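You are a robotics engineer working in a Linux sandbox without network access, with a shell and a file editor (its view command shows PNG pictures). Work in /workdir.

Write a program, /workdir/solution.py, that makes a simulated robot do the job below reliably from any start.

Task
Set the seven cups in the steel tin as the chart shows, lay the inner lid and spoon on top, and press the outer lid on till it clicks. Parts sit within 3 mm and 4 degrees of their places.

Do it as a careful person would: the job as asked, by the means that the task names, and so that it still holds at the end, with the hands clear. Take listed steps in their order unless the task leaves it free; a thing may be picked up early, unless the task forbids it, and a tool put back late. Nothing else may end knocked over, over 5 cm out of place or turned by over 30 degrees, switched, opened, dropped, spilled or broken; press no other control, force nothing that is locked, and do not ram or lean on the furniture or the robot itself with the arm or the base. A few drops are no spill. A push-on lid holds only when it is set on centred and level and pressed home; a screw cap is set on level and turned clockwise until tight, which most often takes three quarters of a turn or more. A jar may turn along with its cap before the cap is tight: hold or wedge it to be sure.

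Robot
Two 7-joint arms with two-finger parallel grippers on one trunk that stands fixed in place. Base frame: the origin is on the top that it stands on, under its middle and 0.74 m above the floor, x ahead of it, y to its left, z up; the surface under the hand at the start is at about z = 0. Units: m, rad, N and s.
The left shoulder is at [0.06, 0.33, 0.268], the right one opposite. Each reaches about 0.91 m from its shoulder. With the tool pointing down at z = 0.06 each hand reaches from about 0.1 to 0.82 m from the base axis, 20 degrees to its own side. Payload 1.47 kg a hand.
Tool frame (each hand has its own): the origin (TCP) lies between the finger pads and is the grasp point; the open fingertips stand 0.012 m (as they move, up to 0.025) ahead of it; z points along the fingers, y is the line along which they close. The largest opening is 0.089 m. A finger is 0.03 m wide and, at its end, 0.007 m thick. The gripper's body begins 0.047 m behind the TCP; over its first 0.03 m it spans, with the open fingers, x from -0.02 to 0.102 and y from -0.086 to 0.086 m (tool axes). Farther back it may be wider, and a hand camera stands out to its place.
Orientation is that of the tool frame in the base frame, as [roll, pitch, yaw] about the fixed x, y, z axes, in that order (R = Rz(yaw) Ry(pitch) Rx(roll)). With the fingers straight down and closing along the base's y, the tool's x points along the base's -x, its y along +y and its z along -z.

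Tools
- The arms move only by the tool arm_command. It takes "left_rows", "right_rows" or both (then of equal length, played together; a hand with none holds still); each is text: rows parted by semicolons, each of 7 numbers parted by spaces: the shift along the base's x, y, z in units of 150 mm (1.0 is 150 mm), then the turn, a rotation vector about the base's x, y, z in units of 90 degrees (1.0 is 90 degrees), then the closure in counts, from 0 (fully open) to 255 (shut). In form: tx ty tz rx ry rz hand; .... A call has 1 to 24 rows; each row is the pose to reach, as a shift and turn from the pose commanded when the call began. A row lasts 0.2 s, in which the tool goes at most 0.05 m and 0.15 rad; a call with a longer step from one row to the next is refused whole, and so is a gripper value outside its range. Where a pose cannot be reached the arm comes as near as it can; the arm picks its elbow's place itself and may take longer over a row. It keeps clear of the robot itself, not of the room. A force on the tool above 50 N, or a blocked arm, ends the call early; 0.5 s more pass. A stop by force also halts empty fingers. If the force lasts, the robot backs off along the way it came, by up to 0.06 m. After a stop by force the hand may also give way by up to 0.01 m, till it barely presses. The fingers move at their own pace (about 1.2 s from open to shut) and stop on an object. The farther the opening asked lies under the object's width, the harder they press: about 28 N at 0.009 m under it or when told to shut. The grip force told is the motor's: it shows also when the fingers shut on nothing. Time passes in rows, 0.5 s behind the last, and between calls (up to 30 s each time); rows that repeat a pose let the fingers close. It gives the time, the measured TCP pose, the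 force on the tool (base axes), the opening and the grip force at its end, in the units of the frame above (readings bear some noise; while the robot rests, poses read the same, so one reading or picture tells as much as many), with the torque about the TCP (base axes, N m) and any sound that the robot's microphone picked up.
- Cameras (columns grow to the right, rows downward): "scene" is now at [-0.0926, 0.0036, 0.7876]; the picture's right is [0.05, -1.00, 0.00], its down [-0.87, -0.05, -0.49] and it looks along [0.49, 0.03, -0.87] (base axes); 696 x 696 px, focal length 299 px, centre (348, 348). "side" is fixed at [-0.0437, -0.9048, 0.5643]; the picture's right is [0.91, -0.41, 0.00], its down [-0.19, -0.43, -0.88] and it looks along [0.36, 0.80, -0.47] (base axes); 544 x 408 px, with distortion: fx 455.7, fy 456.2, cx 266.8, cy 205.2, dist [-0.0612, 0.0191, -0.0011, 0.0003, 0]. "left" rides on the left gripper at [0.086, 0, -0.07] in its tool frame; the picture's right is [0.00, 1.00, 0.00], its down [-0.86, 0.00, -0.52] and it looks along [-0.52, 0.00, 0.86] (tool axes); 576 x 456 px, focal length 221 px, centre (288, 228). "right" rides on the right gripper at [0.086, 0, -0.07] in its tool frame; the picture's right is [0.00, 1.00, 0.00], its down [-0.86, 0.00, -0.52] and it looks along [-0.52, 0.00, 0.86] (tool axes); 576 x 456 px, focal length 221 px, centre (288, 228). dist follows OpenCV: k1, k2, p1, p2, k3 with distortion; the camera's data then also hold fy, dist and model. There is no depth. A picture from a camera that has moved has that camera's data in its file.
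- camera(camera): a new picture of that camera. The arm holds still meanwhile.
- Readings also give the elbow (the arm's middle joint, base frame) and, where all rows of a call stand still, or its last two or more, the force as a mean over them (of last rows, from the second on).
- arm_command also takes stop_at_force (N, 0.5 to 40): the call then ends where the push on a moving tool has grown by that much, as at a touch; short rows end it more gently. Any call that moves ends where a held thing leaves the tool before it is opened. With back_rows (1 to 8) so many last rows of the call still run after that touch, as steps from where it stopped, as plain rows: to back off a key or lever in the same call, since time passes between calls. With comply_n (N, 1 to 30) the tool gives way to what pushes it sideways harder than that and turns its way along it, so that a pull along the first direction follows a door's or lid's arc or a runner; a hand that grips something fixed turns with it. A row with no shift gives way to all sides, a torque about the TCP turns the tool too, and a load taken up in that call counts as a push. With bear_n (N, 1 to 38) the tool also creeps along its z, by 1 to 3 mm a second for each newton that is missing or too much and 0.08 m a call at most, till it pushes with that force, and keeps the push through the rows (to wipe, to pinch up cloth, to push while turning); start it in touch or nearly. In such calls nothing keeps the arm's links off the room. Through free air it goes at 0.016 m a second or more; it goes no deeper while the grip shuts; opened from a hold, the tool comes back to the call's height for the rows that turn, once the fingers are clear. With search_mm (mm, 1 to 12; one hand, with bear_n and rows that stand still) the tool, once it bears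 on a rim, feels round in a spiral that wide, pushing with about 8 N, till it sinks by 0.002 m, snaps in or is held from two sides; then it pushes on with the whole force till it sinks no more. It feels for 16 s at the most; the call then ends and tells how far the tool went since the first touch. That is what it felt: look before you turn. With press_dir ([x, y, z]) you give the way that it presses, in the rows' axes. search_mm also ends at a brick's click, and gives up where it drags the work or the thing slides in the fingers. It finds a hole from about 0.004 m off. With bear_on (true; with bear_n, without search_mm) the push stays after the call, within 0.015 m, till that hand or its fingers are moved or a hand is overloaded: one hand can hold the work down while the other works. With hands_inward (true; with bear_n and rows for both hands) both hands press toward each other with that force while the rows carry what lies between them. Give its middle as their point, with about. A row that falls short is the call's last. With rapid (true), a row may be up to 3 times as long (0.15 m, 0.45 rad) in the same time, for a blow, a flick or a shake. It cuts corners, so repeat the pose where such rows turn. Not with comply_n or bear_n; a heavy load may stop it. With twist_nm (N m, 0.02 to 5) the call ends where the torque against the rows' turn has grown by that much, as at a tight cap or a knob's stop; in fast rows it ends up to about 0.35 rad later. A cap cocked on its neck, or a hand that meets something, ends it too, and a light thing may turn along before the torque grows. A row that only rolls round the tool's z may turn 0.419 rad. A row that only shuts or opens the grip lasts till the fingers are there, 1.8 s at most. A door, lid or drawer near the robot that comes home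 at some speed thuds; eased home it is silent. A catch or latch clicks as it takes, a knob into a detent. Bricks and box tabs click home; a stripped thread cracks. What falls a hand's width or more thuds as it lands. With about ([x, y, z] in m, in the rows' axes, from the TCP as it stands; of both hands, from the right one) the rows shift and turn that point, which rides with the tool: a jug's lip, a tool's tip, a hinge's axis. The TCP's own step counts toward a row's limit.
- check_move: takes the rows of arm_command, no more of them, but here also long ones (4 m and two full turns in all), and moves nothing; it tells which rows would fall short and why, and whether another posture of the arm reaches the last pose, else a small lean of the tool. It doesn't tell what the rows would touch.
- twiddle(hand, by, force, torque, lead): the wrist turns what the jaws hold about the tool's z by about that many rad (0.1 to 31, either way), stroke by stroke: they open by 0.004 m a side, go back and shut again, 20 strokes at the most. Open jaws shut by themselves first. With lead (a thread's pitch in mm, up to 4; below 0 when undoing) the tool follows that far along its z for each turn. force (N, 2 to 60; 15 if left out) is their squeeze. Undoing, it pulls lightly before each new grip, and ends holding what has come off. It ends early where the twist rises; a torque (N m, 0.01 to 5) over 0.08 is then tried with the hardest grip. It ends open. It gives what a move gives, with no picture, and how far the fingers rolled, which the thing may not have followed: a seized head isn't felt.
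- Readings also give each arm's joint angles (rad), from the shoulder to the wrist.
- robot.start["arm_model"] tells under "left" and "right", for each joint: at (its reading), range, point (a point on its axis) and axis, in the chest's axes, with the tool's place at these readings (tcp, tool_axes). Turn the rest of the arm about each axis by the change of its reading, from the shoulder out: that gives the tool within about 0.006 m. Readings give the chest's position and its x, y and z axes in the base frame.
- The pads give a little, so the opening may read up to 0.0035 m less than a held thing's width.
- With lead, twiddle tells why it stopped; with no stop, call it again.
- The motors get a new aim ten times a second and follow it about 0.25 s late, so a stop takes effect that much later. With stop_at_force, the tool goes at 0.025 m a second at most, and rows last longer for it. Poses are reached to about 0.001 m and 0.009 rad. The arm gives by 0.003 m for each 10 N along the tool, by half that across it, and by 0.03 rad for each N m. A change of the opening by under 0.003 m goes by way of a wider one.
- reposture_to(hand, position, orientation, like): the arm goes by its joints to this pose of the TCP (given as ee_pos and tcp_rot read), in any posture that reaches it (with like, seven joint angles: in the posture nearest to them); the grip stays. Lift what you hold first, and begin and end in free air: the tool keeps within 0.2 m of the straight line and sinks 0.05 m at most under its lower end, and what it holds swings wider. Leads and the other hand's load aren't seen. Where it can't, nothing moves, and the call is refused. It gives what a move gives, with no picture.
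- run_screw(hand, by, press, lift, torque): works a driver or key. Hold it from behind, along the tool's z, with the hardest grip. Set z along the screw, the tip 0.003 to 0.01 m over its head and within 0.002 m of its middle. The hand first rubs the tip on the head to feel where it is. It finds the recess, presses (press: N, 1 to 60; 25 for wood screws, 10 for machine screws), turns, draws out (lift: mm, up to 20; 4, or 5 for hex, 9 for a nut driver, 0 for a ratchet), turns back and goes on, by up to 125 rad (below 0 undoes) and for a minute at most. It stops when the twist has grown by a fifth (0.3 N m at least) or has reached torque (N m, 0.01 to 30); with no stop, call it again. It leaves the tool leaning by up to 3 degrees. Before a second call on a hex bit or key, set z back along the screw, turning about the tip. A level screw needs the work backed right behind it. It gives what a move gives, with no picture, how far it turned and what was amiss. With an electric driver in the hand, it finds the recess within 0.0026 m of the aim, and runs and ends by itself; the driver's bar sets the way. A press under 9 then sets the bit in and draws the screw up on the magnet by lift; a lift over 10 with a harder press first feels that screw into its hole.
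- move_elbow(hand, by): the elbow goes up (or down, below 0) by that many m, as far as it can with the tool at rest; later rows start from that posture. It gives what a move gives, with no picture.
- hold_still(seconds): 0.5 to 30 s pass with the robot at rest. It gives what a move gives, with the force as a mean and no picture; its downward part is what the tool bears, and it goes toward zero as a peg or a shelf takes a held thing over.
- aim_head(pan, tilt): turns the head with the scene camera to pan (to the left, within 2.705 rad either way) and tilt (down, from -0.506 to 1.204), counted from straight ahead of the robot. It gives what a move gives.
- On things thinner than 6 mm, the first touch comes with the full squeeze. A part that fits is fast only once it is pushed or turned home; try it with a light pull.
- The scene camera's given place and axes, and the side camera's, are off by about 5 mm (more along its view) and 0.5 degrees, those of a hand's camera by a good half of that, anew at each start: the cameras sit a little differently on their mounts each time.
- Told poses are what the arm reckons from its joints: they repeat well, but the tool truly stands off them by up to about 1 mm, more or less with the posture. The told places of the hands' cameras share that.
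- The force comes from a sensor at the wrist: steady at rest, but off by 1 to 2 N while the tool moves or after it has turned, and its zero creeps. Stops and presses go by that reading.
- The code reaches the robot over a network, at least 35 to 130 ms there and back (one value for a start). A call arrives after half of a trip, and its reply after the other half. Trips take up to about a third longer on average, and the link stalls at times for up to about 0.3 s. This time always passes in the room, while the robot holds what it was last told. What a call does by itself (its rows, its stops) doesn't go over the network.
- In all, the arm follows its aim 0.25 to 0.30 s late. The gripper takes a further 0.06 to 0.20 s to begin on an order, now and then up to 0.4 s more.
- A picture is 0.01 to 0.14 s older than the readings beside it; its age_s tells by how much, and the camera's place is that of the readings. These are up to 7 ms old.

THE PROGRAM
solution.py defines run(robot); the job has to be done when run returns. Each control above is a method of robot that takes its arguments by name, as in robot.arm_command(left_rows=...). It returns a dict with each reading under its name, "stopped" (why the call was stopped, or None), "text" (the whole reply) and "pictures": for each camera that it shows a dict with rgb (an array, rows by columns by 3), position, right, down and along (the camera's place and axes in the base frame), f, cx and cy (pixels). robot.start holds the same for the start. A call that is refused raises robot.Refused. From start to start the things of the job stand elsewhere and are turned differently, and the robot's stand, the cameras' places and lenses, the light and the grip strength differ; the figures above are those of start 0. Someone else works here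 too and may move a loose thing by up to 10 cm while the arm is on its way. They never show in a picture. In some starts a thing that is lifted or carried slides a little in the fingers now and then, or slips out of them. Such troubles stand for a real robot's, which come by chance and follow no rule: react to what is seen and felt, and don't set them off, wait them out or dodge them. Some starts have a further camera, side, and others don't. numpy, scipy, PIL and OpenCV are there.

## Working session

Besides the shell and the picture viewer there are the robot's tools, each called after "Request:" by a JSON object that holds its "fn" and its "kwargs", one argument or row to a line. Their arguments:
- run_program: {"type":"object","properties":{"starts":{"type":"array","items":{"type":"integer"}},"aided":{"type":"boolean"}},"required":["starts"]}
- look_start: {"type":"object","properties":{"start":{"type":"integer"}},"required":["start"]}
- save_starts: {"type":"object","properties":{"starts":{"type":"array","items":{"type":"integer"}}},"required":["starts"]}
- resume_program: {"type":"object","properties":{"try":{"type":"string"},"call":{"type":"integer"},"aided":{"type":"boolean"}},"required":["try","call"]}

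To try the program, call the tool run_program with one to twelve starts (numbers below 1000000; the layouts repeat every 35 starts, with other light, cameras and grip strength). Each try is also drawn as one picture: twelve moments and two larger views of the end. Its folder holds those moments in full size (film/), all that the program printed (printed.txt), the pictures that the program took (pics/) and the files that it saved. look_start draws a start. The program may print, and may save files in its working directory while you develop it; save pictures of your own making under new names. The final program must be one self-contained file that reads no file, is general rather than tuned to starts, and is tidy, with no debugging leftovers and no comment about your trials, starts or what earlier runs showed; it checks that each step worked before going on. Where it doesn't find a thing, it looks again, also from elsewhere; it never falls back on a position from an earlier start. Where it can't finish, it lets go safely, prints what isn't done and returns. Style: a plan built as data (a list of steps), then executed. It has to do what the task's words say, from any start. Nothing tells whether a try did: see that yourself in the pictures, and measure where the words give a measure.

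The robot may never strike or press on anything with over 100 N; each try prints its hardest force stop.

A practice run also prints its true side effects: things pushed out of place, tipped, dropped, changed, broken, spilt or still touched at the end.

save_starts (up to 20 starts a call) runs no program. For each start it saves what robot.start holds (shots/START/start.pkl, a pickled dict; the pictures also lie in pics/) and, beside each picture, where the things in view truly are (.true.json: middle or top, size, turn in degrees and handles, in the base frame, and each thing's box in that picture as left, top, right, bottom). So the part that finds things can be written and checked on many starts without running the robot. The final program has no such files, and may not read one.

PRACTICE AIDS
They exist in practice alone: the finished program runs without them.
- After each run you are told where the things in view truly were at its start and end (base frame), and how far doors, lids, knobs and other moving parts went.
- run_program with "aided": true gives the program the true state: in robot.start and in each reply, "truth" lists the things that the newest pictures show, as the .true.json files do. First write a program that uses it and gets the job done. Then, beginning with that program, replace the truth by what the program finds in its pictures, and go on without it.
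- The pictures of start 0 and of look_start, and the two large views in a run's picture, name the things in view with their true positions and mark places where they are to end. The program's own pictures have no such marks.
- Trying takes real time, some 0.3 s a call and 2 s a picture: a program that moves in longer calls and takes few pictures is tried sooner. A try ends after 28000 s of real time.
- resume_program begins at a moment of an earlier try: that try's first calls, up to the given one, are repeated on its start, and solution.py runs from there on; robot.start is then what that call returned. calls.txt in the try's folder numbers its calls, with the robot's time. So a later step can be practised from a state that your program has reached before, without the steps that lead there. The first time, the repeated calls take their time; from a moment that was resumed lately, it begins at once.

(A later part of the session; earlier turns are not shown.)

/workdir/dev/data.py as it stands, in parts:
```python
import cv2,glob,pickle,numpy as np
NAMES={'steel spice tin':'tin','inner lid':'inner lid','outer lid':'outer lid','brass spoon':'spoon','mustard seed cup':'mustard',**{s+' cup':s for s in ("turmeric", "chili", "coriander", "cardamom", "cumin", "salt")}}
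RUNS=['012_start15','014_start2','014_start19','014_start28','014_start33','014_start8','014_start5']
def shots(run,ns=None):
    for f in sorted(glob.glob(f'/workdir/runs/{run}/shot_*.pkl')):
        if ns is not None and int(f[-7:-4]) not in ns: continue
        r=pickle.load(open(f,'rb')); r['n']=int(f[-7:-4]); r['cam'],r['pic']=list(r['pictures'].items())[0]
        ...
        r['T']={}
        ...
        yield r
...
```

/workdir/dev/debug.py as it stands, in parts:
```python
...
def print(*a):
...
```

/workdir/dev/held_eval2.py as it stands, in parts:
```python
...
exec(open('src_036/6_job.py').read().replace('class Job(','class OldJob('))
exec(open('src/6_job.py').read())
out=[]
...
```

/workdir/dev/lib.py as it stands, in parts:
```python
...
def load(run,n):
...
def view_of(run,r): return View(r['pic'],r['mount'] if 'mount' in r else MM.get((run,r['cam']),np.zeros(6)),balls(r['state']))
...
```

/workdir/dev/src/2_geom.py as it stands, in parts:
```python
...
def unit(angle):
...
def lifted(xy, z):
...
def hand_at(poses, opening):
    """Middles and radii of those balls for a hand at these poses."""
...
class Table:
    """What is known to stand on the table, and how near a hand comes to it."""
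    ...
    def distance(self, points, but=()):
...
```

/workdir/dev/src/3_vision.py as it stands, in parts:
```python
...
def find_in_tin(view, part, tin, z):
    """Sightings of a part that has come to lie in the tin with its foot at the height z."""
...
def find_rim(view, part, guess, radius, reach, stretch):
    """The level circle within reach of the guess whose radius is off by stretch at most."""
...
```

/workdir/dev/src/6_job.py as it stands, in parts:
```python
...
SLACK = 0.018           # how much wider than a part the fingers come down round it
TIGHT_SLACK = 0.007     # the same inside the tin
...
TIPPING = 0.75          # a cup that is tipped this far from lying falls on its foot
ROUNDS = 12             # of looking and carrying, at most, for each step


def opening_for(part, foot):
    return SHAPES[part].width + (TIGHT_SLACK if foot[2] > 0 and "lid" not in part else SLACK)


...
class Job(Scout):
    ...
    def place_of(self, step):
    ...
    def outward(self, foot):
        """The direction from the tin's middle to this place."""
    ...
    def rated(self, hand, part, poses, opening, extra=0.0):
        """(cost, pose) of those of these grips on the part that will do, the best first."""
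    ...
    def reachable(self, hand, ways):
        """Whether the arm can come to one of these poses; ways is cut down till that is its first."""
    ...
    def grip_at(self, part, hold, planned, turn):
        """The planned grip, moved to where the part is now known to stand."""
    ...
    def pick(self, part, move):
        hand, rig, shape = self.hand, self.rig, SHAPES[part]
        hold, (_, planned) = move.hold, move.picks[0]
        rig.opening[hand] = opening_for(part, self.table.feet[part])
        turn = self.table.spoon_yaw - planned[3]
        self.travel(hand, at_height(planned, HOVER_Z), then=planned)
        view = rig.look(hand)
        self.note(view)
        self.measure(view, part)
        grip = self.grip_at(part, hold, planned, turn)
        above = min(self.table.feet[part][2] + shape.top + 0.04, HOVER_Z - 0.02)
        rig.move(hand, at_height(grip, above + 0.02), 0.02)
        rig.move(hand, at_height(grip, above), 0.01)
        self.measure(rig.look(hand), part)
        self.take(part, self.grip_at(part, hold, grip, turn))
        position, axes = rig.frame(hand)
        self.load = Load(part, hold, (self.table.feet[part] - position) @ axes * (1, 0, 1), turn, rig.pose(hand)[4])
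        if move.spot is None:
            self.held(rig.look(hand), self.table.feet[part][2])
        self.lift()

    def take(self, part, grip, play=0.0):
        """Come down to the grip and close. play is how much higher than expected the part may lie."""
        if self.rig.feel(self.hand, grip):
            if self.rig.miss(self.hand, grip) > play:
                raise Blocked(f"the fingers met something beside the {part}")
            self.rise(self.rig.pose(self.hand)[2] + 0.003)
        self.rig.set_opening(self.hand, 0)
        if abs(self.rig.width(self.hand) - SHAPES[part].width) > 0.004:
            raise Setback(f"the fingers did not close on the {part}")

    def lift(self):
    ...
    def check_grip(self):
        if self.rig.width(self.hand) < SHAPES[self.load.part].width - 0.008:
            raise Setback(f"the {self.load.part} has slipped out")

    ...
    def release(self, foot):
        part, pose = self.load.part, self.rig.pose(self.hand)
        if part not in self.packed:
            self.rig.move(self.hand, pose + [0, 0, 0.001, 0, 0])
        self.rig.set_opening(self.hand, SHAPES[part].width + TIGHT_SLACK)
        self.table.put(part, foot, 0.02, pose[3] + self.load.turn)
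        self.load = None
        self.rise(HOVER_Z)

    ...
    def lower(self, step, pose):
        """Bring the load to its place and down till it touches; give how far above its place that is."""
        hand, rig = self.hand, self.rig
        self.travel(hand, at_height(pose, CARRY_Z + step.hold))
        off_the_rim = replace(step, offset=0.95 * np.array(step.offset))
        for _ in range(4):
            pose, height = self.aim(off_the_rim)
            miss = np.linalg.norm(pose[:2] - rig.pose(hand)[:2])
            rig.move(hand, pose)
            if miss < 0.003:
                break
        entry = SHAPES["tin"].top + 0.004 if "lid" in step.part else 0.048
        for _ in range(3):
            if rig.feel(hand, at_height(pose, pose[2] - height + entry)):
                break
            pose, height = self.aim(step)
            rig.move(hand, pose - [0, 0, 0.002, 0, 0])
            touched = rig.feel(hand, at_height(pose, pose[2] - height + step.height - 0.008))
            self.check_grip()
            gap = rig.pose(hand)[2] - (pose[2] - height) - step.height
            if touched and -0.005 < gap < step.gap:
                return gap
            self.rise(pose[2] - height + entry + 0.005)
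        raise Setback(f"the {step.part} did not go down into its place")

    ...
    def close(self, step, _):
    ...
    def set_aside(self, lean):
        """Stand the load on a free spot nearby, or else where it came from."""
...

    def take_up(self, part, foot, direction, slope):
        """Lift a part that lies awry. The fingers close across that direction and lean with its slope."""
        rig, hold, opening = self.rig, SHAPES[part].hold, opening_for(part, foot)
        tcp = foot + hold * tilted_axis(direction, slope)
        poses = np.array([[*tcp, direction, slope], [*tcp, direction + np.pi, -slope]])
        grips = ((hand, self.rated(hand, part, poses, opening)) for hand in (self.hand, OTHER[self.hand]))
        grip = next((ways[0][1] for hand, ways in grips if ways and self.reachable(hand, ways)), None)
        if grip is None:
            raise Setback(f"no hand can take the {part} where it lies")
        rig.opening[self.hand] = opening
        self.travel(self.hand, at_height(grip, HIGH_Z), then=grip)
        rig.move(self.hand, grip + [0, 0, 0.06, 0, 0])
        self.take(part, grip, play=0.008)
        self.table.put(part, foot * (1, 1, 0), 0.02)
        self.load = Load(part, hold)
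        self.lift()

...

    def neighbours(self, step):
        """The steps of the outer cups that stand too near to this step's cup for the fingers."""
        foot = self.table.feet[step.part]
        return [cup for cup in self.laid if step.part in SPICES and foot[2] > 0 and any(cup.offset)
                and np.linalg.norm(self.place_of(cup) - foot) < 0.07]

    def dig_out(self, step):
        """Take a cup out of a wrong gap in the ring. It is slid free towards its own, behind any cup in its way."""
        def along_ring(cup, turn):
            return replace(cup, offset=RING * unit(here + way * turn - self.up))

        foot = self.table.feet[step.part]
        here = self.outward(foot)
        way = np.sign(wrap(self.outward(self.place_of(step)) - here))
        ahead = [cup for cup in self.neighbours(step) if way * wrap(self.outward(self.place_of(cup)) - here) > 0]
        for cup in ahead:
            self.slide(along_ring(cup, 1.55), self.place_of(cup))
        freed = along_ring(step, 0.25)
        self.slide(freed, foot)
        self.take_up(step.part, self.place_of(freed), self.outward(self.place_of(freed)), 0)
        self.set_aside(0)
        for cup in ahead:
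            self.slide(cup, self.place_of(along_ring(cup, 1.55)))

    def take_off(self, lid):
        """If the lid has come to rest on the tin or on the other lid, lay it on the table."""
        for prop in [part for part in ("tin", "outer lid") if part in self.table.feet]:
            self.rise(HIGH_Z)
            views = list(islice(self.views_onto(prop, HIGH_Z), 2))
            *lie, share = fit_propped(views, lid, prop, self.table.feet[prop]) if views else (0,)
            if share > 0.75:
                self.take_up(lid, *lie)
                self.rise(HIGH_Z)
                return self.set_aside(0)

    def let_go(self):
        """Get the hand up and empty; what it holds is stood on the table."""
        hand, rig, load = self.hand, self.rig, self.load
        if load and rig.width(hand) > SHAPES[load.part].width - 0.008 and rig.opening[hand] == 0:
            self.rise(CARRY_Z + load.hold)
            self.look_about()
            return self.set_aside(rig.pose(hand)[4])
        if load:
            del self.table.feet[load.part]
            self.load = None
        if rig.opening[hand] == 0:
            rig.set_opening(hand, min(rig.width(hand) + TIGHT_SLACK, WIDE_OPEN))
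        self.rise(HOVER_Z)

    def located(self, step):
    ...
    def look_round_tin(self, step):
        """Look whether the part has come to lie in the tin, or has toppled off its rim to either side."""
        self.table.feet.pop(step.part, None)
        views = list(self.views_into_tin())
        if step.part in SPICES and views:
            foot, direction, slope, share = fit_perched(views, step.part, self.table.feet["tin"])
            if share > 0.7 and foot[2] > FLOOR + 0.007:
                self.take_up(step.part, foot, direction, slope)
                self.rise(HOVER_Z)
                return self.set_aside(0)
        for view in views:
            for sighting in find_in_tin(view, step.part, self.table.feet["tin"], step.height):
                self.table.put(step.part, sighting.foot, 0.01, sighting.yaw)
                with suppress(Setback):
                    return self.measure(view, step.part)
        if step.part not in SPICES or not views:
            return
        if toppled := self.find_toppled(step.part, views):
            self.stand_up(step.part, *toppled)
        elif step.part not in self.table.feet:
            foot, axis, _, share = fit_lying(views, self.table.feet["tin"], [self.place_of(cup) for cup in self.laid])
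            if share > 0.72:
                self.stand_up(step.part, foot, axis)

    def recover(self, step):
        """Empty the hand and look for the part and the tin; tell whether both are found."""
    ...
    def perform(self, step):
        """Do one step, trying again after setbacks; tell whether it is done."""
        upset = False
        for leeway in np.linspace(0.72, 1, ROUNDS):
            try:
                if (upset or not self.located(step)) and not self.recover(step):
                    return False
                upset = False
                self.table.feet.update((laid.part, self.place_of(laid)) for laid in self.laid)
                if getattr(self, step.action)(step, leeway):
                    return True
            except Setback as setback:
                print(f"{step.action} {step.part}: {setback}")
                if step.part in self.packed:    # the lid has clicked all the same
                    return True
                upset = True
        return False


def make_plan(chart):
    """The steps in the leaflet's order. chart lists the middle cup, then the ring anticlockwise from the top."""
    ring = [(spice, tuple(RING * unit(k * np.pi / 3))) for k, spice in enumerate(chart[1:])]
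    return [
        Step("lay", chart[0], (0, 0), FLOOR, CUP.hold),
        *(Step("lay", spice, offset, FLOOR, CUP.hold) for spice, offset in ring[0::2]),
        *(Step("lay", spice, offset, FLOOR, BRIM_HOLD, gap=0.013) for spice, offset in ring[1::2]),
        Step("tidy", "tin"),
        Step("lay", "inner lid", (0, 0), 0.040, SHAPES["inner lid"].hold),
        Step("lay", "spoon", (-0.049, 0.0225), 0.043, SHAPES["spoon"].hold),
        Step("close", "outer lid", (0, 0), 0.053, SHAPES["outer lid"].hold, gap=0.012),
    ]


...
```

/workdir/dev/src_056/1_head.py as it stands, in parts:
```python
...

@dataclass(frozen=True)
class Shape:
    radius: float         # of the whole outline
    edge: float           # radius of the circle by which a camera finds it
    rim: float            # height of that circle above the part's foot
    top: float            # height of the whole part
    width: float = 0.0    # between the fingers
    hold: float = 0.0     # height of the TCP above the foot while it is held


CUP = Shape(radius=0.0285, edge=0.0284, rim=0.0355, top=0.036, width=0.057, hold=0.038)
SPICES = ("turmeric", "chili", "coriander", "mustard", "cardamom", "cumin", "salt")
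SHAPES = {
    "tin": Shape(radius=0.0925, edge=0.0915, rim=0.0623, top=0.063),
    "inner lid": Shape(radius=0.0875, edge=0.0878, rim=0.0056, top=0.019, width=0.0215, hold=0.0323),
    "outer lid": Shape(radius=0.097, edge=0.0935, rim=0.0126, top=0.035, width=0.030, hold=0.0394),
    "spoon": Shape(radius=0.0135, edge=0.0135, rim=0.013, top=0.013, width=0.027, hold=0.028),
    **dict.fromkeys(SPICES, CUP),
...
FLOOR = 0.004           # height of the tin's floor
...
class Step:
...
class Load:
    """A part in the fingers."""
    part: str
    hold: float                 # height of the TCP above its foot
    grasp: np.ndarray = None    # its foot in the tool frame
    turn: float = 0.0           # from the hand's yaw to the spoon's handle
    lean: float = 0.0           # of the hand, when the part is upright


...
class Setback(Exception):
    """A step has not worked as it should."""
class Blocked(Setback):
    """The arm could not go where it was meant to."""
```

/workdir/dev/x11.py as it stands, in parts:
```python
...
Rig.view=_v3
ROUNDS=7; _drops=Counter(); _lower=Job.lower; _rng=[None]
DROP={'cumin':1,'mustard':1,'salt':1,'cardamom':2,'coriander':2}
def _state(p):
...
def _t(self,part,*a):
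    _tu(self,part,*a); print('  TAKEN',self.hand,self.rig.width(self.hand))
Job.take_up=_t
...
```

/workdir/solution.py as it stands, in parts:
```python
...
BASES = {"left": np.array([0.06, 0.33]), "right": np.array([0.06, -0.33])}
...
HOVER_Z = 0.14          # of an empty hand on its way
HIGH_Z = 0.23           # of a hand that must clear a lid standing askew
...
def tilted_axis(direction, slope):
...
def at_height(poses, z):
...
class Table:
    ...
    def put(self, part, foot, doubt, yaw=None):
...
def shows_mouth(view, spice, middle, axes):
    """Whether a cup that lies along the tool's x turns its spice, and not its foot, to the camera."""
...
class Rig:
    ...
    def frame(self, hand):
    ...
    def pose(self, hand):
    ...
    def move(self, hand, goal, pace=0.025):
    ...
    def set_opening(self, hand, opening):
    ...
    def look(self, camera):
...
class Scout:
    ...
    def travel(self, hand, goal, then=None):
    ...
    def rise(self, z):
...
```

Request:
{"fn": "run_program", "kwargs": {
  "starts": [277,278,279,280,281,282,283,284],
  "aided": true
}}

```text
start 277: the program ran to its end; ended at 1188 s after 790 calls; force stops 0; side effects: none; picture: runs/057_start277/film.png
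truly, at the start (base frame, m): steel spice tin middle [0.3, 0.055, 0.032], turned -90.0 degrees; turmeric cup middle [0.443, -0.39, 0.018], turned 118.0 degrees; chili cup middle [0.37, -0.246, 0.018], turned 3.0 degrees; coriander cup middle [0.245, -0.361, 0.018], turned -68.0 degrees; mustard seed cup middle [0.139, 0.115, 0.018], turned 95.0 degrees; cardamom cup middle [0.348, -0.148, 0.018], turned 23.0 degrees; cumin cup middle [0.165, -0.205, 0.018], turned -129.0 degrees; salt cup middle [0.115, -0.006, 0.018], turned -108.0 degrees; inner lid middle [0.344, 0.536, 0.01], turned 23.0 degrees; brass spoon middle [0.444, 0.039, 0.007], turned -108.0 degrees; outer lid middle [0.307, 0.269, 0.018], turned -87.0 degrees; spice chart middle [0.609, -0.225, 0.133], turned -90.0 degrees; steelware carton middle [0.63, 0.545, 0.08], turned -88.0 degrees; leaflet middle [0.602, 0.144, 0.133], turned -90.0 degrees
truly, at the end (base frame, m): steel spice tin middle [0.3, 0.055, 0.032], turned -90.0 degrees; turmeric cup middle [0.303, 0.057, 0.022], turned -150.0 degrees; chili cup middle [0.361, 0.058, 0.022], turned -35.0 degrees; coriander cup middle [0.245, -0.361, 0.018], turned -68.0 degrees; mustard seed cup middle [0.271, 0.002, 0.022], turned 23.0 degrees; cardamom cup middle [0.324, 0.004, 0.032], turned 105.0 degrees; cumin cup middle [0.272, 0.109, 0.022], turned -87.0 degrees; salt cup middle [0.33, 0.107, 0.022], turned 69.0 degrees; inner lid middle [0.344, 0.536, 0.01], turned 23.0 degrees; brass spoon middle [0.444, 0.039, 0.007], turned -108.0 degrees; outer lid middle [0.307, 0.269, 0.018], turned -87.0 degrees

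start 278: the program ran to its end; ended at 732 s after 560 calls; force stops 0; side effects: none; picture: runs/057_start278/film.png
truly, at the start (base frame, m): steel spice tin middle [0.25, 0.005, 0.032], turned -90.0 degrees; turmeric cup middle [0.289, -0.36, 0.018], turned -77.0 degrees; chili cup middle [0.386, -0.481, 0.018], turned -144.0 degrees; coriander cup middle [0.099, 0.058, 0.018], turned -120.0 degrees; mustard seed cup middle [0.06, -0.148, 0.018], turned 63.0 degrees; cardamom cup middle [0.199, -0.327, 0.018], turned -106.0 degrees; cumin cup middle [0.363, -0.175, 0.018], turned 144.0 degrees; salt cup middle [0.249, -0.204, 0.018], turned -106.0 degrees; inner lid middle [0.269, 0.497, 0.01], turned 60.0 degrees; brass spoon middle [0.395, -0.08, 0.007], turned -20.0 degrees; outer lid middle [0.252, 0.239, 0.018], turned -80.0 degrees; leaflet middle [0.55, 0.096, 0.133], turned -91.0 degrees; spice chart middle [0.557, -0.277, 0.133], turned -93.0 degrees
truly, at the end (base frame, m): steel spice tin middle [0.25, 0.005, 0.032], turned -90.0 degrees; turmeric cup middle [0.25, 0.015, 0.022], turned -9.0 degrees; chili cup middle [0.31, 0.004, 0.022], turned -121.0 degrees; coriander cup middle [0.099, 0.058, 0.018], turned -120.0 degrees; mustard seed cup middle [0.06, -0.148, 0.018], turned 63.0 degrees; cardamom cup middle [0.199, -0.327, 0.018], turned -106.0 degrees; cumin cup middle [0.325, -0.126, 0.018], turned -171.0 degrees; salt cup middle [0.249, -0.204, 0.018], turned -106.0 degrees; inner lid middle [0.269, 0.497, 0.01], turned 60.0 degrees; brass spoon middle [0.395, -0.08, 0.007], turned -20.0 degrees; outer lid middle [0.252, 0.239, 0.018], turned -80.0 degrees; orange panel middle [0.23, -0.929, 0.064], turned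 -90.0 degrees

start 279: the program ran to its end; ended at 754 s after 472 calls; force stops 0; side effects: none; picture: runs/057_start279/film.png
truly, at the start (base frame, m): steel spice tin middle [0.276, -0.133, 0.032], turned 174.0 degrees; turmeric cup middle [0.292, -0.47, 0.018], turned -149.0 degrees; chili cup middle [0.412, -0.451, 0.018], turned -53.0 degrees; coriander cup middle [0.283, -0.317, 0.018], turned 54.0 degrees; mustard seed cup middle [0.193, -0.614, 0.018], turned -16.0 degrees; cardamom cup middle [0.086, -0.48, 0.018], turned -11.0 degrees; cumin cup middle [0.444, -0.215, 0.018], turned 67.0 degrees; salt cup middle [0.188, -0.398, 0.018], turned 14.0 degrees; inner lid middle [0.336, 0.338, 0.01], turned 129.0 degrees; brass spoon middle [0.419, -0.096, 0.007], turned 90.0 degrees; outer lid middle [0.241, 0.095, 0.018], turned -94.0 degrees; leaflet middle [0.611, -0.025, 0.133], turned -90.0 degrees; orange panel middle [0.28, -1.079, 0.064], turned -90.0 degrees
truly, at the end (base frame, m): steel spice tin middle [0.276, -0.132, 0.032], turned 174.0 degrees; turmeric cup middle [0.277, -0.132, 0.022], turned -72.0 degrees; chili cup middle [0.337, -0.132, 0.022], turned 1.0 degrees; coriander cup middle [0.283, -0.317, 0.018], turned 54.0 degrees; mustard seed cup middle [0.193, -0.614, 0.018], turned -16.0 degrees; cardamom cup middle [0.086, -0.48, 0.018], turned -11.0 degrees; cumin cup middle [0.276, -0.07, 0.032], turned -7.0 degrees; salt cup middle [0.188, -0.398, 0.018], turned 14.0 degrees; inner lid middle [0.336, 0.338, 0.01], turned 129.0 degrees; brass spoon middle [0.419, -0.096, 0.007], turned 90.0 degrees; outer lid middle [0.241, 0.095, 0.018], turned -94.0 degrees

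start 280: the program ran to its end; ended at 1029 s after 656 calls; force stops 0; side effects: none; picture: runs/057_start280/film.png
truly, at the start (base frame, m): steel spice tin middle [0.206, -0.064, 0.032], turned -94.0 degrees; turmeric cup middle [0.383, -0.373, 0.018], turned 72.0 degrees; chili cup middle [0.27, -0.463, 0.018], turned 83.0 degrees; coriander cup middle [0.387, -0.115, 0.018], turned -74.0 degrees; mustard seed cup middle [0.395, -0.282, 0.018], turned -111.0 degrees; cardamom cup middle [0.252, -0.282, 0.018], turned -81.0 degrees; cumin cup middle [0.391, -0.485, 0.018], turned 17.0 degrees; salt cup middle [0.126, -0.221, 0.018], turned -51.0 degrees; inner lid middle [0.405, 0.454, 0.01], turned -62.0 degrees; brass spoon middle [0.403, 0.152, 0.007], turned -80.0 degrees; outer lid middle [0.233, 0.213, 0.018], turned -88.0 degrees; spice chart middle [0.596, -0.324, 0.133], turned -85.0 degrees; leaflet middle [0.609, 0.055, 0.133], turned -90.0 degrees
truly, at the end (base frame, m): steel spice tin middle [0.206, -0.064, 0.032], turned -94.0 degrees; turmeric cup middle [0.205, -0.059, 0.022], turned 91.0 degrees; chili cup middle [0.266, -0.054, 0.022], turned 120.0 degrees; coriander cup middle [0.387, -0.115, 0.018], turned -74.0 degrees; mustard seed cup middle [0.176, -0.117, 0.022], turned -94.0 degrees; cardamom cup middle [0.252, -0.282, 0.018], turned -81.0 degrees; cumin cup middle [0.176, -0.011, 0.022], turned 58.0 degrees; salt cup middle [0.24, -0.105, 0.032], turned -109.0 degrees; inner lid middle [0.405, 0.454, 0.01], turned -62.0 degrees; brass spoon middle [0.403, 0.152, 0.007], turned -80.0 degrees; outer lid middle [0.233, 0.213, 0.018], turned -88.0 degrees

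start 281: the program ran to its end; ended at 605 s after 422 calls; force stops 0; side effects: none; picture: runs/057_start281/film.png
truly, at the start (base frame, m): steel spice tin middle [0.384, -0.067, 0.032], turned 91.0 degrees; turmeric cup middle [0.266, -0.258, 0.018], turned -106.0 degrees; chili cup middle [0.173, -0.196, 0.018], turned 78.0 degrees; coriander cup middle [0.232, -0.435, 0.018], turned 72.0 degrees; mustard seed cup middle [0.374, -0.248, 0.018], turned -12.0 degrees; cardamom cup middle [0.145, -0.056, 0.018], turned 111.0 degrees; cumin cup middle [0.335, -0.425, 0.018], turned -163.0 degrees; salt cup middle [0.081, -0.193, 0.018], turned 153.0 degrees; inner lid middle [0.346, 0.439, 0.01], turned -173.0 degrees; brass spoon middle [0.444, 0.135, 0.007], turned 164.0 degrees; outer lid middle [0.249, 0.181, 0.018], turned -116.0 degrees; leaflet middle [0.612, 0.063, 0.133], turned -88.0 degrees; spice chart middle [0.603, -0.351, 0.133], turned -87.0 degrees
truly, at the end (base frame, m): steel spice tin middle [0.384, -0.067, 0.032], turned 91.0 degrees; turmeric cup middle [0.383, -0.068, 0.022], turned -169.0 degrees; chili cup middle [0.443, -0.068, 0.022], turned 35.0 degrees; coriander cup middle [0.232, -0.435, 0.018], turned 72.0 degrees; mustard seed cup middle [0.374, -0.248, 0.018], turned -12.0 degrees; cardamom cup middle [0.145, -0.056, 0.018], turned 111.0 degrees; cumin cup middle [0.325, -0.099, 0.032], turned -61.0 degrees; salt cup middle [0.081, -0.193, 0.018], turned 153.0 degrees; inner lid middle [0.346, 0.439, 0.01], turned -173.0 degrees; brass spoon middle [0.444, 0.135, 0.007], turned 164.0 degrees; outer lid middle [0.249, 0.181, 0.018], turned -116.0 degrees

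start 282: the program ran to its end; ended at 651 s after 398 calls; force stops 0; side effects: none; picture: runs/057_start282/film.png
truly, at the start (base frame, m): steel spice tin middle [0.277, -0.16, 0.032], turned -98.0 degrees; turmeric cup middle [0.351, -0.446, 0.018], turned -159.0 degrees; chili cup middle [0.252, -0.335, 0.018], turned -157.0 degrees; coriander cup middle [0.051, -0.437, 0.018], turned -122.0 degrees; mustard seed cup middle [0.226, -0.6, 0.018], turned -107.0 degrees; cardamom cup middle [0.426, -0.335, 0.018], turned -38.0 degrees; cumin cup middle [0.426, -0.201, 0.018], turned 178.0 degrees; salt cup middle [0.426, -0.568, 0.018], turned 164.0 degrees; inner lid middle [0.34, 0.335, 0.01], turned -87.0 degrees; brass spoon middle [0.464, -0.101, 0.007], turned -125.0 degrees; outer lid middle [0.33, 0.083, 0.018], turned -97.0 degrees; leaflet middle [0.614, -0.061, 0.133], turned -90.0 degrees; steelware carton middle [0.63, 0.345, 0.08], turned -88.0 degrees
truly, at the end (base frame, m): steel spice tin middle [0.277, -0.16, 0.032], turned -98.0 degrees; turmeric cup middle [0.276, -0.161, 0.022], turned -99.0 degrees; chili cup middle [0.337, -0.161, 0.022], turned -113.0 degrees; coriander cup middle [0.051, -0.437, 0.018], turned -122.0 degrees; mustard seed cup middle [0.226, -0.6, 0.018], turned -107.0 degrees; cardamom cup middle [0.426, -0.335, 0.018], turned -38.0 degrees; cumin cup middle [0.298, -0.102, 0.032], turned -31.0 degrees; salt cup middle [0.426, -0.568, 0.018], turned 164.0 degrees; inner lid middle [0.34, 0.335, 0.01], turned -87.0 degrees; brass spoon middle [0.464, -0.101, 0.007], turned -125.0 degrees; outer lid middle [0.33, 0.083, 0.018], turned -97.0 degrees

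start 283: the program ran to its end; ended at 1096 s after 695 calls; force stops 0; side effects: none; picture: runs/057_start283/film.png
truly, at the start (base frame, m): steel spice tin middle [0.294, 0.126, 0.032], turned -4.0 degrees; turmeric cup middle [0.363, -0.214, 0.018], turned 67.0 degrees; chili cup middle [0.236, -0.372, 0.018], turned -95.0 degrees; coriander cup middle [0.153, -0.229, 0.018], turned 52.0 degrees; mustard seed cup middle [0.298, -0.085, 0.018], turned -114.0 degrees; cardamom cup middle [0.169, -0.08, 0.018], turned -134.0 degrees; cumin cup middle [0.425, -0.037, 0.018], turned -101.0 degrees; salt cup middle [0.396, -0.342, 0.018], turned 83.0 degrees; inner lid middle [0.272, 0.601, 0.01], turned -22.0 degrees; brass spoon middle [0.441, 0.214, 0.007], turned -60.0 degrees; outer lid middle [0.275, 0.342, 0.018], turned -89.0 degrees; spice chart middle [0.609, -0.175, 0.133], turned -90.0 degrees; leaflet middle [0.604, 0.22, 0.133], turned -87.0 degrees; steelware carton middle [0.63, 0.595, 0.08], turned -88.0 degrees
truly, at the end (base frame, m): steel spice tin middle [0.294, 0.126, 0.032], turned -4.0 degrees; turmeric cup middle [0.294, 0.129, 0.022], turned 104.0 degrees; chili cup middle [0.354, 0.129, 0.022], turned -82.0 degrees; coriander cup middle [0.153, -0.229, 0.018], turned 52.0 degrees; mustard seed cup middle [0.264, 0.074, 0.022], turned -113.0 degrees; cardamom cup middle [0.325, 0.077, 0.032], turned -156.0 degrees; cumin cup middle [0.264, 0.178, 0.022], turned -54.0 degrees; salt cup middle [0.323, 0.177, 0.022], turned 141.0 degrees; inner lid middle [0.272, 0.601, 0.01], turned -22.0 degrees; brass spoon middle [0.441, 0.214, 0.007], turned -60.0 degrees; outer lid middle [0.275, 0.342, 0.018], turned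 -89.0 degrees

start 284: the program ran to its end; ended at 615 s after 382 calls; force stops 0; side effects: none; picture: runs/057_start284/film.png
truly, at the start (base frame, m): steel spice tin middle [0.279, 0.05, 0.032], turned -82.0 degrees; turmeric cup middle [0.123, -0.138, 0.018], turned -90.0 degrees; chili cup middle [0.362, -0.403, 0.018], turned 174.0 degrees; coriander cup middle [0.402, -0.141, 0.018], turned -52.0 degrees; mustard seed cup middle [0.192, -0.261, 0.018], turned -86.0 degrees; cardamom cup middle [0.227, -0.117, 0.018], turned -100.0 degrees; cumin cup middle [0.449, 0.099, 0.018], turned -66.0 degrees; salt cup middle [0.269, -0.309, 0.018], turned 175.0 degrees; inner lid middle [0.359, 0.555, 0.01], turned 55.0 degrees; brass spoon middle [0.394, 0.279, 0.007], turned -38.0 degrees; outer lid middle [0.233, 0.298, 0.018], turned -91.0 degrees; leaflet middle [0.611, 0.144, 0.133], turned -89.0 degrees; spice chart middle [0.609, -0.225, 0.133], turned -90.0 degrees
truly, at the end (base frame, m): steel spice tin middle [0.279, 0.05, 0.032], turned -82.0 degrees; turmeric cup middle [0.276, 0.046, 0.022], turned -108.0 degrees; chili cup middle [0.339, 0.047, 0.022], turned -169.0 degrees; coriander cup middle [0.402, -0.141, 0.018], turned -52.0 degrees; mustard seed cup middle [0.192, -0.261, 0.018], turned -86.0 degrees; cardamom cup middle [0.227, -0.117, 0.018], turned -100.0 degrees; cumin cup middle [0.282, 0.107, 0.032], turned -55.0 degrees; salt cup middle [0.269, -0.309, 0.018], turned 175.0 degrees; inner lid middle [0.359, 0.555, 0.01], turned 55.0 degrees; brass spoon middle [0.394, 0.279, 0.007], turned -38.0 degrees; outer lid middle [0.233, 0.298, 0.018], turned -91.0 degrees
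```

```bash
cd /workdir/dev; for s in 277 278 279 280 281 282 283 284; do echo == $s; grep -h "DROP\|PERCH\|LYING\|TAKEN\|DIG\|DUG\|lay \|tidy\|Trace\|STOP" ../runs/057_start$s/log.txt | grep -v "dropped\|Not done" | cut -c1-100 | head -14; done
```

```text
== 277
254 #35 DROP cumin 1 at [269.   6.  22.] tilt 0 r 58 dir -122
296 #41   PERCH 4 [267.9   6.9  19. ] [307.   1.] 0.98
398 #55 DROP mustard 1 at [247.  34.  22.] tilt 0 r 57 dir -158
438 #61   PERCH 4 [247.2  33.8  19.8] [54.  2.] 0.85
540 #75 DROP salt 1 at [244.  58.  22.] tilt 0 r 56 dir 177
581 #81   PERCH 4 [355.5   1.3  34.1] [146.  27.] 0.31
581 #81   DIG ['cumin', 'mustard']
654 #83   TAKEN left 0.0564
689 #85   DUG
756 #97 DROP cardamom 1 at [324.   4.  32.] tilt 89 r 56 dir -65
797 #103   PERCH 4 [381.3  66.7  85.3] [330.  33.] 0.04
816 #105   LYING [324.8   7.5   4. ] [13.  0.] 0.86
816 #105 lay cardamom: no hand can take the cardamom where it lies
864 #111   PERCH 4 [382.7  72.9  86.7] [341.  35.] 0.04
== 278
205 #30 lay cumin: the cumin does not show where it should
253 #37 DROP cumin 1 at [262. -47.  32.] tilt 89 r 53 dir -77
293 #43   PERCH 4 [256.5 -20.9  21.1] [316.  36.] 0.27
334 #44   LYING [260.8 -46.    4. ] [98.  0.] 0.83
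356 #44   TAKEN right 0.0565
414 #54 lay cumin: the cumin did not go down into its place
495 #66 lay cumin: the cumin did not go down into its place
557 #79 lay cumin: the cumin did not go down into its place
639 #92 lay cumin: the cumin did not go down into its place
702 #104 lay cumin: the cumin did not go down into its place
== 279
144 #20 lay turmeric: stopped in row 2 (right hand): the held thing left the tool; the commanded pos
198 #30 lay chili: the chili does not show where it should
224 #35 lay chili: stopped in row 7 (right hand): the held thing left the tool; the commanded pose i
250 #40 lay chili: stopped in row 7 (right hand): the held thing left the tool; the commanded pose i
361 #53 DROP cumin 1 at [276. -70.  32.] tilt 89 r 62 dir 90
402 #59   PERCH 4 [ 305.3 -215.5   89.4] [251.  32.] 0.19
421 #59   LYING [276.5 -70.    4. ] [81.  0.] 0.85
421 #59 lay cumin: no hand can take the cumin where it lies
469 #65   PERCH 4 [ 316.  -204.9   90.3] [218.  44.] 0.14
488 #65   LYING [276.  -69.5   4. ] [80.  0.] 0.85
488 #65 lay cumin: no hand can take the cumin where it lies
534 #71   PERCH 4 [ 311.2 -197.3   97.1] [231.  32.] 0.15
553 #71   LYING [276.5 -70.    4. ] [81.  0.] 0.83
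553 #71 lay cumin: no hand can take the cumin where it lies
== 280
231 #32 DROP cumin 1 at [261. -52.  58.] tilt 0 r 56 dir 12
273 #38   PERCH 4 [261.2 -52.8  55.5] [201.  -3.] 0.94
286 #38   TAKEN left 0.0559
386 #51 DROP mustard 1 at [ 214. -119.   22.] tilt 0 r 56 dir -82
426 #57   PERCH 4 [ 214.8 -121.7   20.6] [101.   6.] 0.86
580 #75 DROP salt 1 at [ 240. -105.   32.] tilt 89 r 53 dir -50
620 #81   PERCH 4 [239.4  -2.5  29.9] [313.  23.] 0.31
660 #84   LYING [ 241.8 -103.8    4. ] [162.   0.] 0.81
660 #84 lay salt: no hand can take the salt where it lies
703 #90   PERCH 4 [244.6  -1.8  35.7] [260.  21.] 0.32
760 #93   LYING [ 242.  -103.3    4. ] [162.   0.] 0.78
760 #93 lay salt: no hand can take the salt where it lies
807 #99   PERCH 4 [246.4  -2.   35.6] [260.  23.] 0.31
840 #101   LYING [ 241.8 -104.     4. ] [163.   0.] 0.78
== 281
153 #19 lay turmeric: the turmeric has slipped out
193 #25   PERCH 4 [375.5 -90.4  19. ] [ 8. -2.] 0.95
237 #33 lay chili: the chili does not show where it should
336 #49 DROP cumin 1 at [325. -99.  32.] tilt 89 r 67 dir -152
374 #55   PERCH 4 [322.1 -95.3  43.8] [181.  45.] 0.12
374 #55   LYING [ 325.  -100.5    4. ] [27.  0.] 0.77
374 #55 lay cumin: no hand can take the cumin where it lies
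418 #61   PERCH 4 [322.9 -96.9  39.8] [178.  36.] 0.11
418 #61   LYING [ 325. -100.    4.] [29.  0.] 0.79
418 #61 lay cumin: no hand can take the cumin where it lies
461 #67   PERCH 4 [381.8 -70.6  21.6] [238.  26.] 0.33
461 #67   LYING [ 325. -100.    4.] [29.  0.] 0.78
461 #67 lay cumin: no hand can take the cumin where it lies
505 #73   PERCH 4 [382.1 -69.5  22.6] [209.  26.] 0.30
== 282
265 #38 DROP cumin 1 at [ 298. -102.   32.] tilt 89 r 62 dir 70
305 #44   PERCH 4 [ 274.7 -160.5   23.3] [359.  46.] 0.26
324 #44   LYING [ 298.8 -102.     4. ] [62.  0.] 0.81
324 #44 lay cumin: no hand can take the cumin where it lies
370 #50   PERCH 4 [ 282.4 -155.5   26.3] [348.  45.] 0.14
389 #50   LYING [ 298.3 -101.8    4. ] [61.  0.] 0.84
389 #50 lay cumin: no hand can take the cumin where it lies
435 #56   PERCH 4 [ 302.2 -143.2   34.1] [219.  47.] 0.16
454 #56   LYING [ 298.5 -101.5    4. ] [63.  0.] 0.82
454 #56 lay cumin: no hand can take the cumin where it lies
500 #62   PERCH 4 [ 280.9 -153.    23.6] [360.  37.] 0.15
519 #62   LYING [ 298.  -101.5    4. ] [62.  0.] 0.83
519 #62 lay cumin: no hand can take the cumin where it lies
565 #68   PERCH 4 [ 278.  -162.7   20.1] [-5. 36.] 0.21
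== 283
290 #35 DROP cumin 1 at [333. 135.  58.] tilt 0 r 40 dir 13
332 #41   PERCH 4 [332.6 134.8  55.8] [80. -2.] 0.96
332 #41 lay cumin: no hand can take the cumin where it lies
376 #47   PERCH 4 [332.4 133.7  56.3] [69.  1.] 0.96
393 #47   TAKEN left 0.0563
478 #59 DROP mustard 1 at [283.  82.  32.] tilt 89 r 45 dir -104
520 #65   PERCH 4 [201.9 106.4  96.8] [188.  10.] 0.19
520 #65   LYING [283.5  83.2   4. ] [79.  0.] 0.85
540 #65   TAKEN right 0.0567
671 #86 DROP cardamom 1 at [323.  76.  32.] tilt 89 r 58 dir -60
718 #92   PERCH 4 [313.3  39.3  50.2] [340.  41.] 0.09
731 #93   LYING [323.8  75.5   4. ] [116.   0.] 0.79
743 #93 lay cardamom: the fingers met something beside the cardamom
786 #99   PERCH 4 [291.2  95.6  83.1] [284.  25.] 0.03
== 284
250 #35 DROP cumin 1 at [282. 107.  32.] tilt 89 r 57 dir 87
288 #41   PERCH 4 [258.8  95.1  16.9] [15. 25.] 0.11
304 #42 lay cumin: it found no way there; nothing moved
350 #48   PERCH 4 [245.4  92.4  22.3] [ 9. 49.] 0.16
367 #48   LYING [281.5 105.    4. ] [32.  0.] 0.89
367 #48 lay cumin: no hand can take the cumin where it lies
412 #54   PERCH 4 [257.6  94.4  15.7] [24. 19.] 0.12
429 #54   LYING [282. 105.   4.] [33.  0.] 0.87
429 #54 lay cumin: no hand can take the cumin where it lies
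474 #60   PERCH 4 [253.7  96.3  26.3] [-2. 25.] 0.12
491 #60   LYING [281.3 105.    4. ] [34.  0.] 0.87
491 #60 lay cumin: no hand can take the cumin where it lies
538 #66   PERCH 4 [254.6  87.8  18.3] [34. 49.] 0.15
553 #66   LYING [282.3 104.7   4. ] [32.  0.] 0.88
```

```bash
cd /workdir/dev; cat > t_gr.py <<'E'
from lib import *
for run,n,foot,ax in [('057_start279',59,(276.5,-70),81),('057_start281',55,(325,-100.5),27),('057_start282',44,(298.8,-102),62),('057_start277',105,(324.8,7.5),13),('057_start280',84,(241.8,-103.8),162),('057_start284',48,(281.5,105),32),('057_start283',93,(323.8,75.5),116)]:
    r=load(run,n); T=Table(); T.feet={'tin':r['feet']['tin']}; foot=np.r_[np.array(foot)/1000,FLOOR]; ax=np.radians(ax)
    print(run,end=' ')
    for turn,w in((0,.057),(np.pi/2,.036)):
      for hold in (.038,.045,.055):
        g=[]
        for sh in (-.008,0,.008):
            p=np.r_[foot+(0,0,hold)+sh*lifted(unit(ax+turn),0),ax+turn,0]
            pts,rad=hand_at(p,w+.007); d=T.distance(pts)-rad; g.append(d.min()*1000)
        print(np.round(g).astype(int),end='')
      print(' | ',end='')
    print()
E
./py t_gr.py
cat > t_td.py <<'E'
from un import *
for run,ns in [('057_start278',[38,39,40,41,42,43]),('057_start280',[78,79,80,81])]:
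  for n in ns:
    r=load(run,n)
    if r['cam']=='scene': continue
    v=view_of(run,r); tin=r['feet']['tin']
    for p in ('turmeric','chili'):
        t=[t for t in r['truth'] if t['name'].startswith(p)]
        if not t: continue
        c=np.array(t[0]['centre'])[:2]; place=r['feet'][p]
        rim=find_rim(v,p,place+(0,0,CUP.rim),CUP.edge,.009,.001); g=find_in_tin(v,p,tin,FLOOR)[0].foot
        print(run,n,p,'off',(c-place[:2])*1000,'rim err',(rim.middle[:2]-c)*1000,round(rim.share,2),'colour err',(g[:2]-c)*1000)
E
./py t_td.py
```

```text
057_start279 [ 4 -2 -9][ 4 -2 -6][ 4 -1 -5] | [-13 -13 -12][-8 -7 -6][-8 -7 -6] | 
057_start281 [-9 -2  4][-6 -2  5][-5 -2  5] | [-8 -9 -8][-6 -6 -6][-5 -5 -5] | 
057_start282 [ 4 -1 -7][ 5 -1 -6][ 5  1 -6] | [-13 -13 -13][-8 -8 -7][-8 -8 -7] | 
057_start277 [-13 -12 -11][-7 -6 -6][-7 -6 -5] | [3 4 6][ 3 10 11][ 4 10 16] | 
057_start280 [-7 -2  2][-6 -2  2][-3  2  4] | [ 1 -2 -5][ 1 -2 -5][4 4 1] | 
057_start284 [-10 -13 -12][-6 -7 -6][-4 -7 -6] | [ 4  3 -2][ 8  3 -2][8 4 1] | 
057_start283 [-2  4  4][-2  5 11][-1  5 11] | [-11 -10 -10][-6 -6 -6][-5 -4 -4] | 
057_start278 38 turmeric off [-0.84 10.48] rim err [ 2.03 -4.36] 0.6 colour err [ 1. -5.]
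057_start278 38 chili off [ 0.66 -0.52] rim err [-1.68 -1.74] 0.73 colour err [-2.5 -1.5]
057_start278 40 turmeric off [-0.84 10.48] rim err [ 0.13 -1.79] 0.83 colour err [-1.5 -2.5]
057_start278 40 chili off [ 0.66 -0.52] rim err [-1.77 -1.29] 0.76 colour err [-2.5 -4. ]
057_start278 41 turmeric off [-0.84 10.48] rim err [-0.86 -1.24] 0.65 colour err [ 1. -0.]
057_start278 41 chili off [ 0.66 -0.52] rim err [-1.39 -0.55] 0.86 colour err [-2.5 -1.5]
057_start278 42 turmeric off [-0.84 10.48] rim err [-0.11 -1.04] 0.77 colour err [-1.5 -0. ]
057_start278 42 chili off [ 0.66 -0.52] rim err [-1.04  0.16] 0.83 colour err [-2.5  1. ]
057_start278 43 turmeric off [-0.84 10.48] rim err [ 0.58 -0.7 ] 0.89 colour err [ 1. -0.]
057_start278 43 chili off [ 0.66 -0.52] rim err [-2.11 -0.01] 0.82 colour err [-2.5  1. ]
057_start280 78 turmeric off [-1.54  4.68] rim err [0.37 0.24] 0.82 colour err [2.5 1.5]
057_start280 78 chili off [-0.04  9.42] rim err [0.45 0.81] 0.78 colour err [-3.5  1.5]
057_start280 79 turmeric off [-1.54  4.68] rim err [0.06 0.47] 0.64 colour err [0.  1.5]
057_start280 79 chili off [-0.04  9.42] rim err [-0.51  0.48] 0.58 colour err [-6.   1.5]
057_start280 80 turmeric off [-1.54  4.68] rim err [ 0.31 -2.29] 0.74 colour err [ 2.5 -3.5]
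057_start280 80 chili off [-0.04  9.42] rim err [ 0.62 -1.52] 0.74 colour err [-1.  -3.5]
057_start280 81 turmeric off [-1.54  4.68] rim err [ 0.14 -2.06] 0.82 colour err [ 2.5 -1. ]
057_start280 81 chili off [-0.04  9.42] rim err [ 0.45 -1.26] 0.79 colour err [-3.5 -3.5]
```

```bash
cd /workdir/dev; python3 - <<'E'
def rep(a,b):
    global s
    assert s.count(a)==1,(a,s.count(a)); s=s.replace(a,b)
p='src/1_head.py'; s=open(p).read()
rep('''    hold: float                 # height of the TCP above its foot
    grasp''','''    hold: float                 # height of the TCP above its foot
    width: float = 0.0          # between the fingers
    grasp''')
rep('''@dataclass
class Stand:''','''@dataclass
class Lie:
    """How a part lies awry, and so how it can be gripped."""
    foot: np.ndarray
    direction: float            # across which the fingers close
    slope: float = 0.0          # down in that direction
    width: float = CUP.width    # between the fingers


@dataclass
class Stand:''')
rep('''    """The arm could not go where it was meant to."""
''','''    """The arm could not go where it was meant to."""


class Jammed(Setback):
    """A part would not go down into its place."""
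''')
open(p,'w').write(s)

p='src/6_job.py'; s=open(p).read()
rep('''def opening_for(part, foot):
    return SHAPES[part].width + (TIGHT_SLACK if foot[2] > 0 and "lid" not in part else SLACK)
''','''def opening_for(part, foot, width=None):
    return (width or SHAPES[part].width) + (TIGHT_SLACK if foot[2] > 0 and "lid" not in part else SLACK)
''')
rep("        self.take(part, self.grip_at(part, hold, grip, turn))\n","        self.take(part, self.grip_at(part, hold, grip, turn), shape.width)\n")
rep('''        self.load = Load(part, hold, (self.table.feet[part] - position) @ axes * (1, 0, 1), turn, rig.pose(hand)[4])
''','''        grasp = (self.table.feet[part] - position) @ axes * (1, 0, 1)
        self.load = Load(part, hold, shape.width, grasp, turn, rig.pose(hand)[4])
''')
rep('''    def take(self, part, grip, play=0.0):
        """Come down to the grip and close. play is how much higher than expected the part may lie."""
''','''    def take(self, part, grip, width, play=0.0):
        """Come down to the grip and close. The fingers may also close where they touch, up to play above it."""
''')
rep("self.rise(self.rig.pose(self.hand)[2] + 0.003)","self.rise(self.rig.pose(self.hand)[2] + 0.0025)")
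rep("        if abs(self.rig.width(self.hand) - SHAPES[part].width) > 0.004:","        if not width - 0.005 < self.rig.width(self.hand) < width + 0.004:")
rep("if self.rig.width(self.hand) < SHAPES[self.load.part].width - 0.008:","if self.rig.width(self.hand) < self.load.width - 0.008:")
rep("self.rig.set_opening(self.hand, SHAPES[part].width + TIGHT_SLACK)","self.rig.set_opening(self.hand, self.load.width + TIGHT_SLACK)")
rep("rig.width(hand) > SHAPES[load.part].width - 0.008","rig.width(hand) > load.width - 0.008")
rep('raise Setback(f"the {step.part} did not go down into its place")','raise Jammed(f"the {step.part} did not go down into its place")')
a=s.index("    def take_up("); b=s.index("    def neighbours(")
s=s[:a]+'''    def take_up(self, part, *lies):
        """Lift a part that lies awry, by the best of these grips."""
        rig, hold, grips = self.rig, SHAPES[part].hold, []
        for lie, hand in product(lies, BASES):
            tcp = lie.foot + hold * tilted_axis(lie.direction, lie.slope)
            poses = np.array([[*tcp, lie.direction, lie.slope], [*tcp, lie.direction + np.pi, -lie.slope]])
            ways = self.rated(hand, part, poses, opening_for(part, lie.foot, lie.width), 0.3 * (hand != self.hand))
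            grips += [(cost, hand, pose, lie) for cost, pose in ways]
        for cost, hand, grip, lie in sorted(grips, key=lambda found: found[0]):
            if self.reachable(hand, [(cost, grip)]):
                rig.opening[hand] = opening_for(part, lie.foot, lie.width)
                self.travel(hand, at_height(grip, HIGH_Z), then=grip)
                rig.move(hand, grip + [0, 0, 0.06, 0, 0])
                self.take(part, grip, lie.width, play=0.025)
                self.table.put(part, lie.foot * (1, 1, 0), 0.02)
                self.load = Load(part, hold + rig.pose(hand)[2] - grip[2], lie.width)
                return self.lift()
        raise Setback(f"no hand can take the {part} where it lies")

    def take_out(self, part, *lies):
        """Put a part that lies awry in or on something level on the table."""
        self.take_up(part, *lies)
        self.rise(HIGH_Z if "lid" in part else HOVER_Z)
        self.set_aside(0)

    def stand_up(self, part, foot, axis):
        """Lift a cup that lies on its side, and let it go tipped so far that it falls on its foot."""
        self.take_up(part, Lie(foot, axis))
        position, axes = self.rig.frame(self.hand)
        middle = position + (CUP.hold - CUP.radius) * axes[:, 2]
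        self.set_aside(-TIPPING if shows_mouth(self.rig.look(self.hand), part, middle, axes) else TIPPING)

'''+s[b:]
rep('''        self.take_up(step.part, self.place_of(freed), self.outward(self.place_of(freed)), 0)
        self.set_aside(0)
''','''        self.take_out(step.part, Lie(self.place_of(freed), self.outward(self.place_of(freed))))
''')
rep('''                self.take_up(lid, *lie)
                self.rise(HIGH_Z)
                return self.set_aside(0)
''','''                return self.take_out(lid, Lie(*lie, SHAPES[lid].width))
''')
rep('''                self.take_up(step.part, foot, direction, slope)
                self.rise(HOVER_Z)
                return self.set_aside(0)
''','''                level = abs(slope) < 0.12
                return self.take_out(step.part, Lie(foot, self.outward(foot)) if level else Lie(foot, direction, slope))
''')
rep('''            if share > 0.72:
                self.stand_up(step.part, foot, axis)
''','''            if share > 0.72:    # it is gripped round its side or by its ends, as the tin leaves room
                grips = product(((axis, CUP.width), (axis + np.pi / 2, CUP.top)), (0, 0.008, -0.008))
                self.take_out(step.part, *(Lie(foot + lifted(shift * unit(direction), 0), direction, 0, width)
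                                           for (direction, width), shift in grips))
''')
rep('''        upset = False
        for leeway in np.linspace(0.72, 1, ROUNDS):
            try:
                if (upset or not self.located(step)) and not self.recover(step):
                    return False
                upset = False
''','''        upset = None
        for leeway in np.linspace(0.72, 1, ROUNDS):
            try:
                if (upset or not self.located(step)) and not self.recover(step):
                    return False
                if isinstance(upset, Jammed) and step.part in SPICES and self.laid:
                    self.perform(TIDY)
                upset = None
''')
rep("                upset = True\n","                upset = setback\n")
rep('''        Step("tidy", "tin"),
''','''        TIDY,
''')
rep('''ROUNDS = 12 ''','''TIDY = Step("tidy", "tin")
ROUNDS = 12 ''')
open(p,'w').write(s)
s=open('x11.py').read()
s=s.replace("ROUNDS=7","ROUNDS=9").replace("print('  TAKEN',self.hand,self.rig.width(self.hand))","print('  TAKEN',self.hand,self.rig.width(self.hand),round(self.load.hold,3))")
s=s.replace("DROP={'cumin':1,'mustard':1,'salt':1,'cardamom':2,'coriander':2}","DROP={'cumin':1,'mustard':1,'salt':1,'cardamom':1,'coriander':1}")
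open('x11.py','w').write(s)
E
cat src/*.py debug.py x11.py > ../solution.py; python3 -c "import ast;ast.parse(open('../solution.py').read())"; awk 'length>120' src/*.py; grep -n "Load(" src/*.py debug.py
```

```text
src/6_job.py:115:                carries = self.table.clear_paths(move.hand, *ends, SHAPES[step.part].width, Load(step.part, move.hold))
src/6_job.py:148:        self.load = Load(part, hold, shape.width, grasp, turn, rig.pose(hand)[4])
src/6_job.py:422:                self.load = Load(part, hold + rig.pose(hand)[2] - grip[2], lie.width)
```

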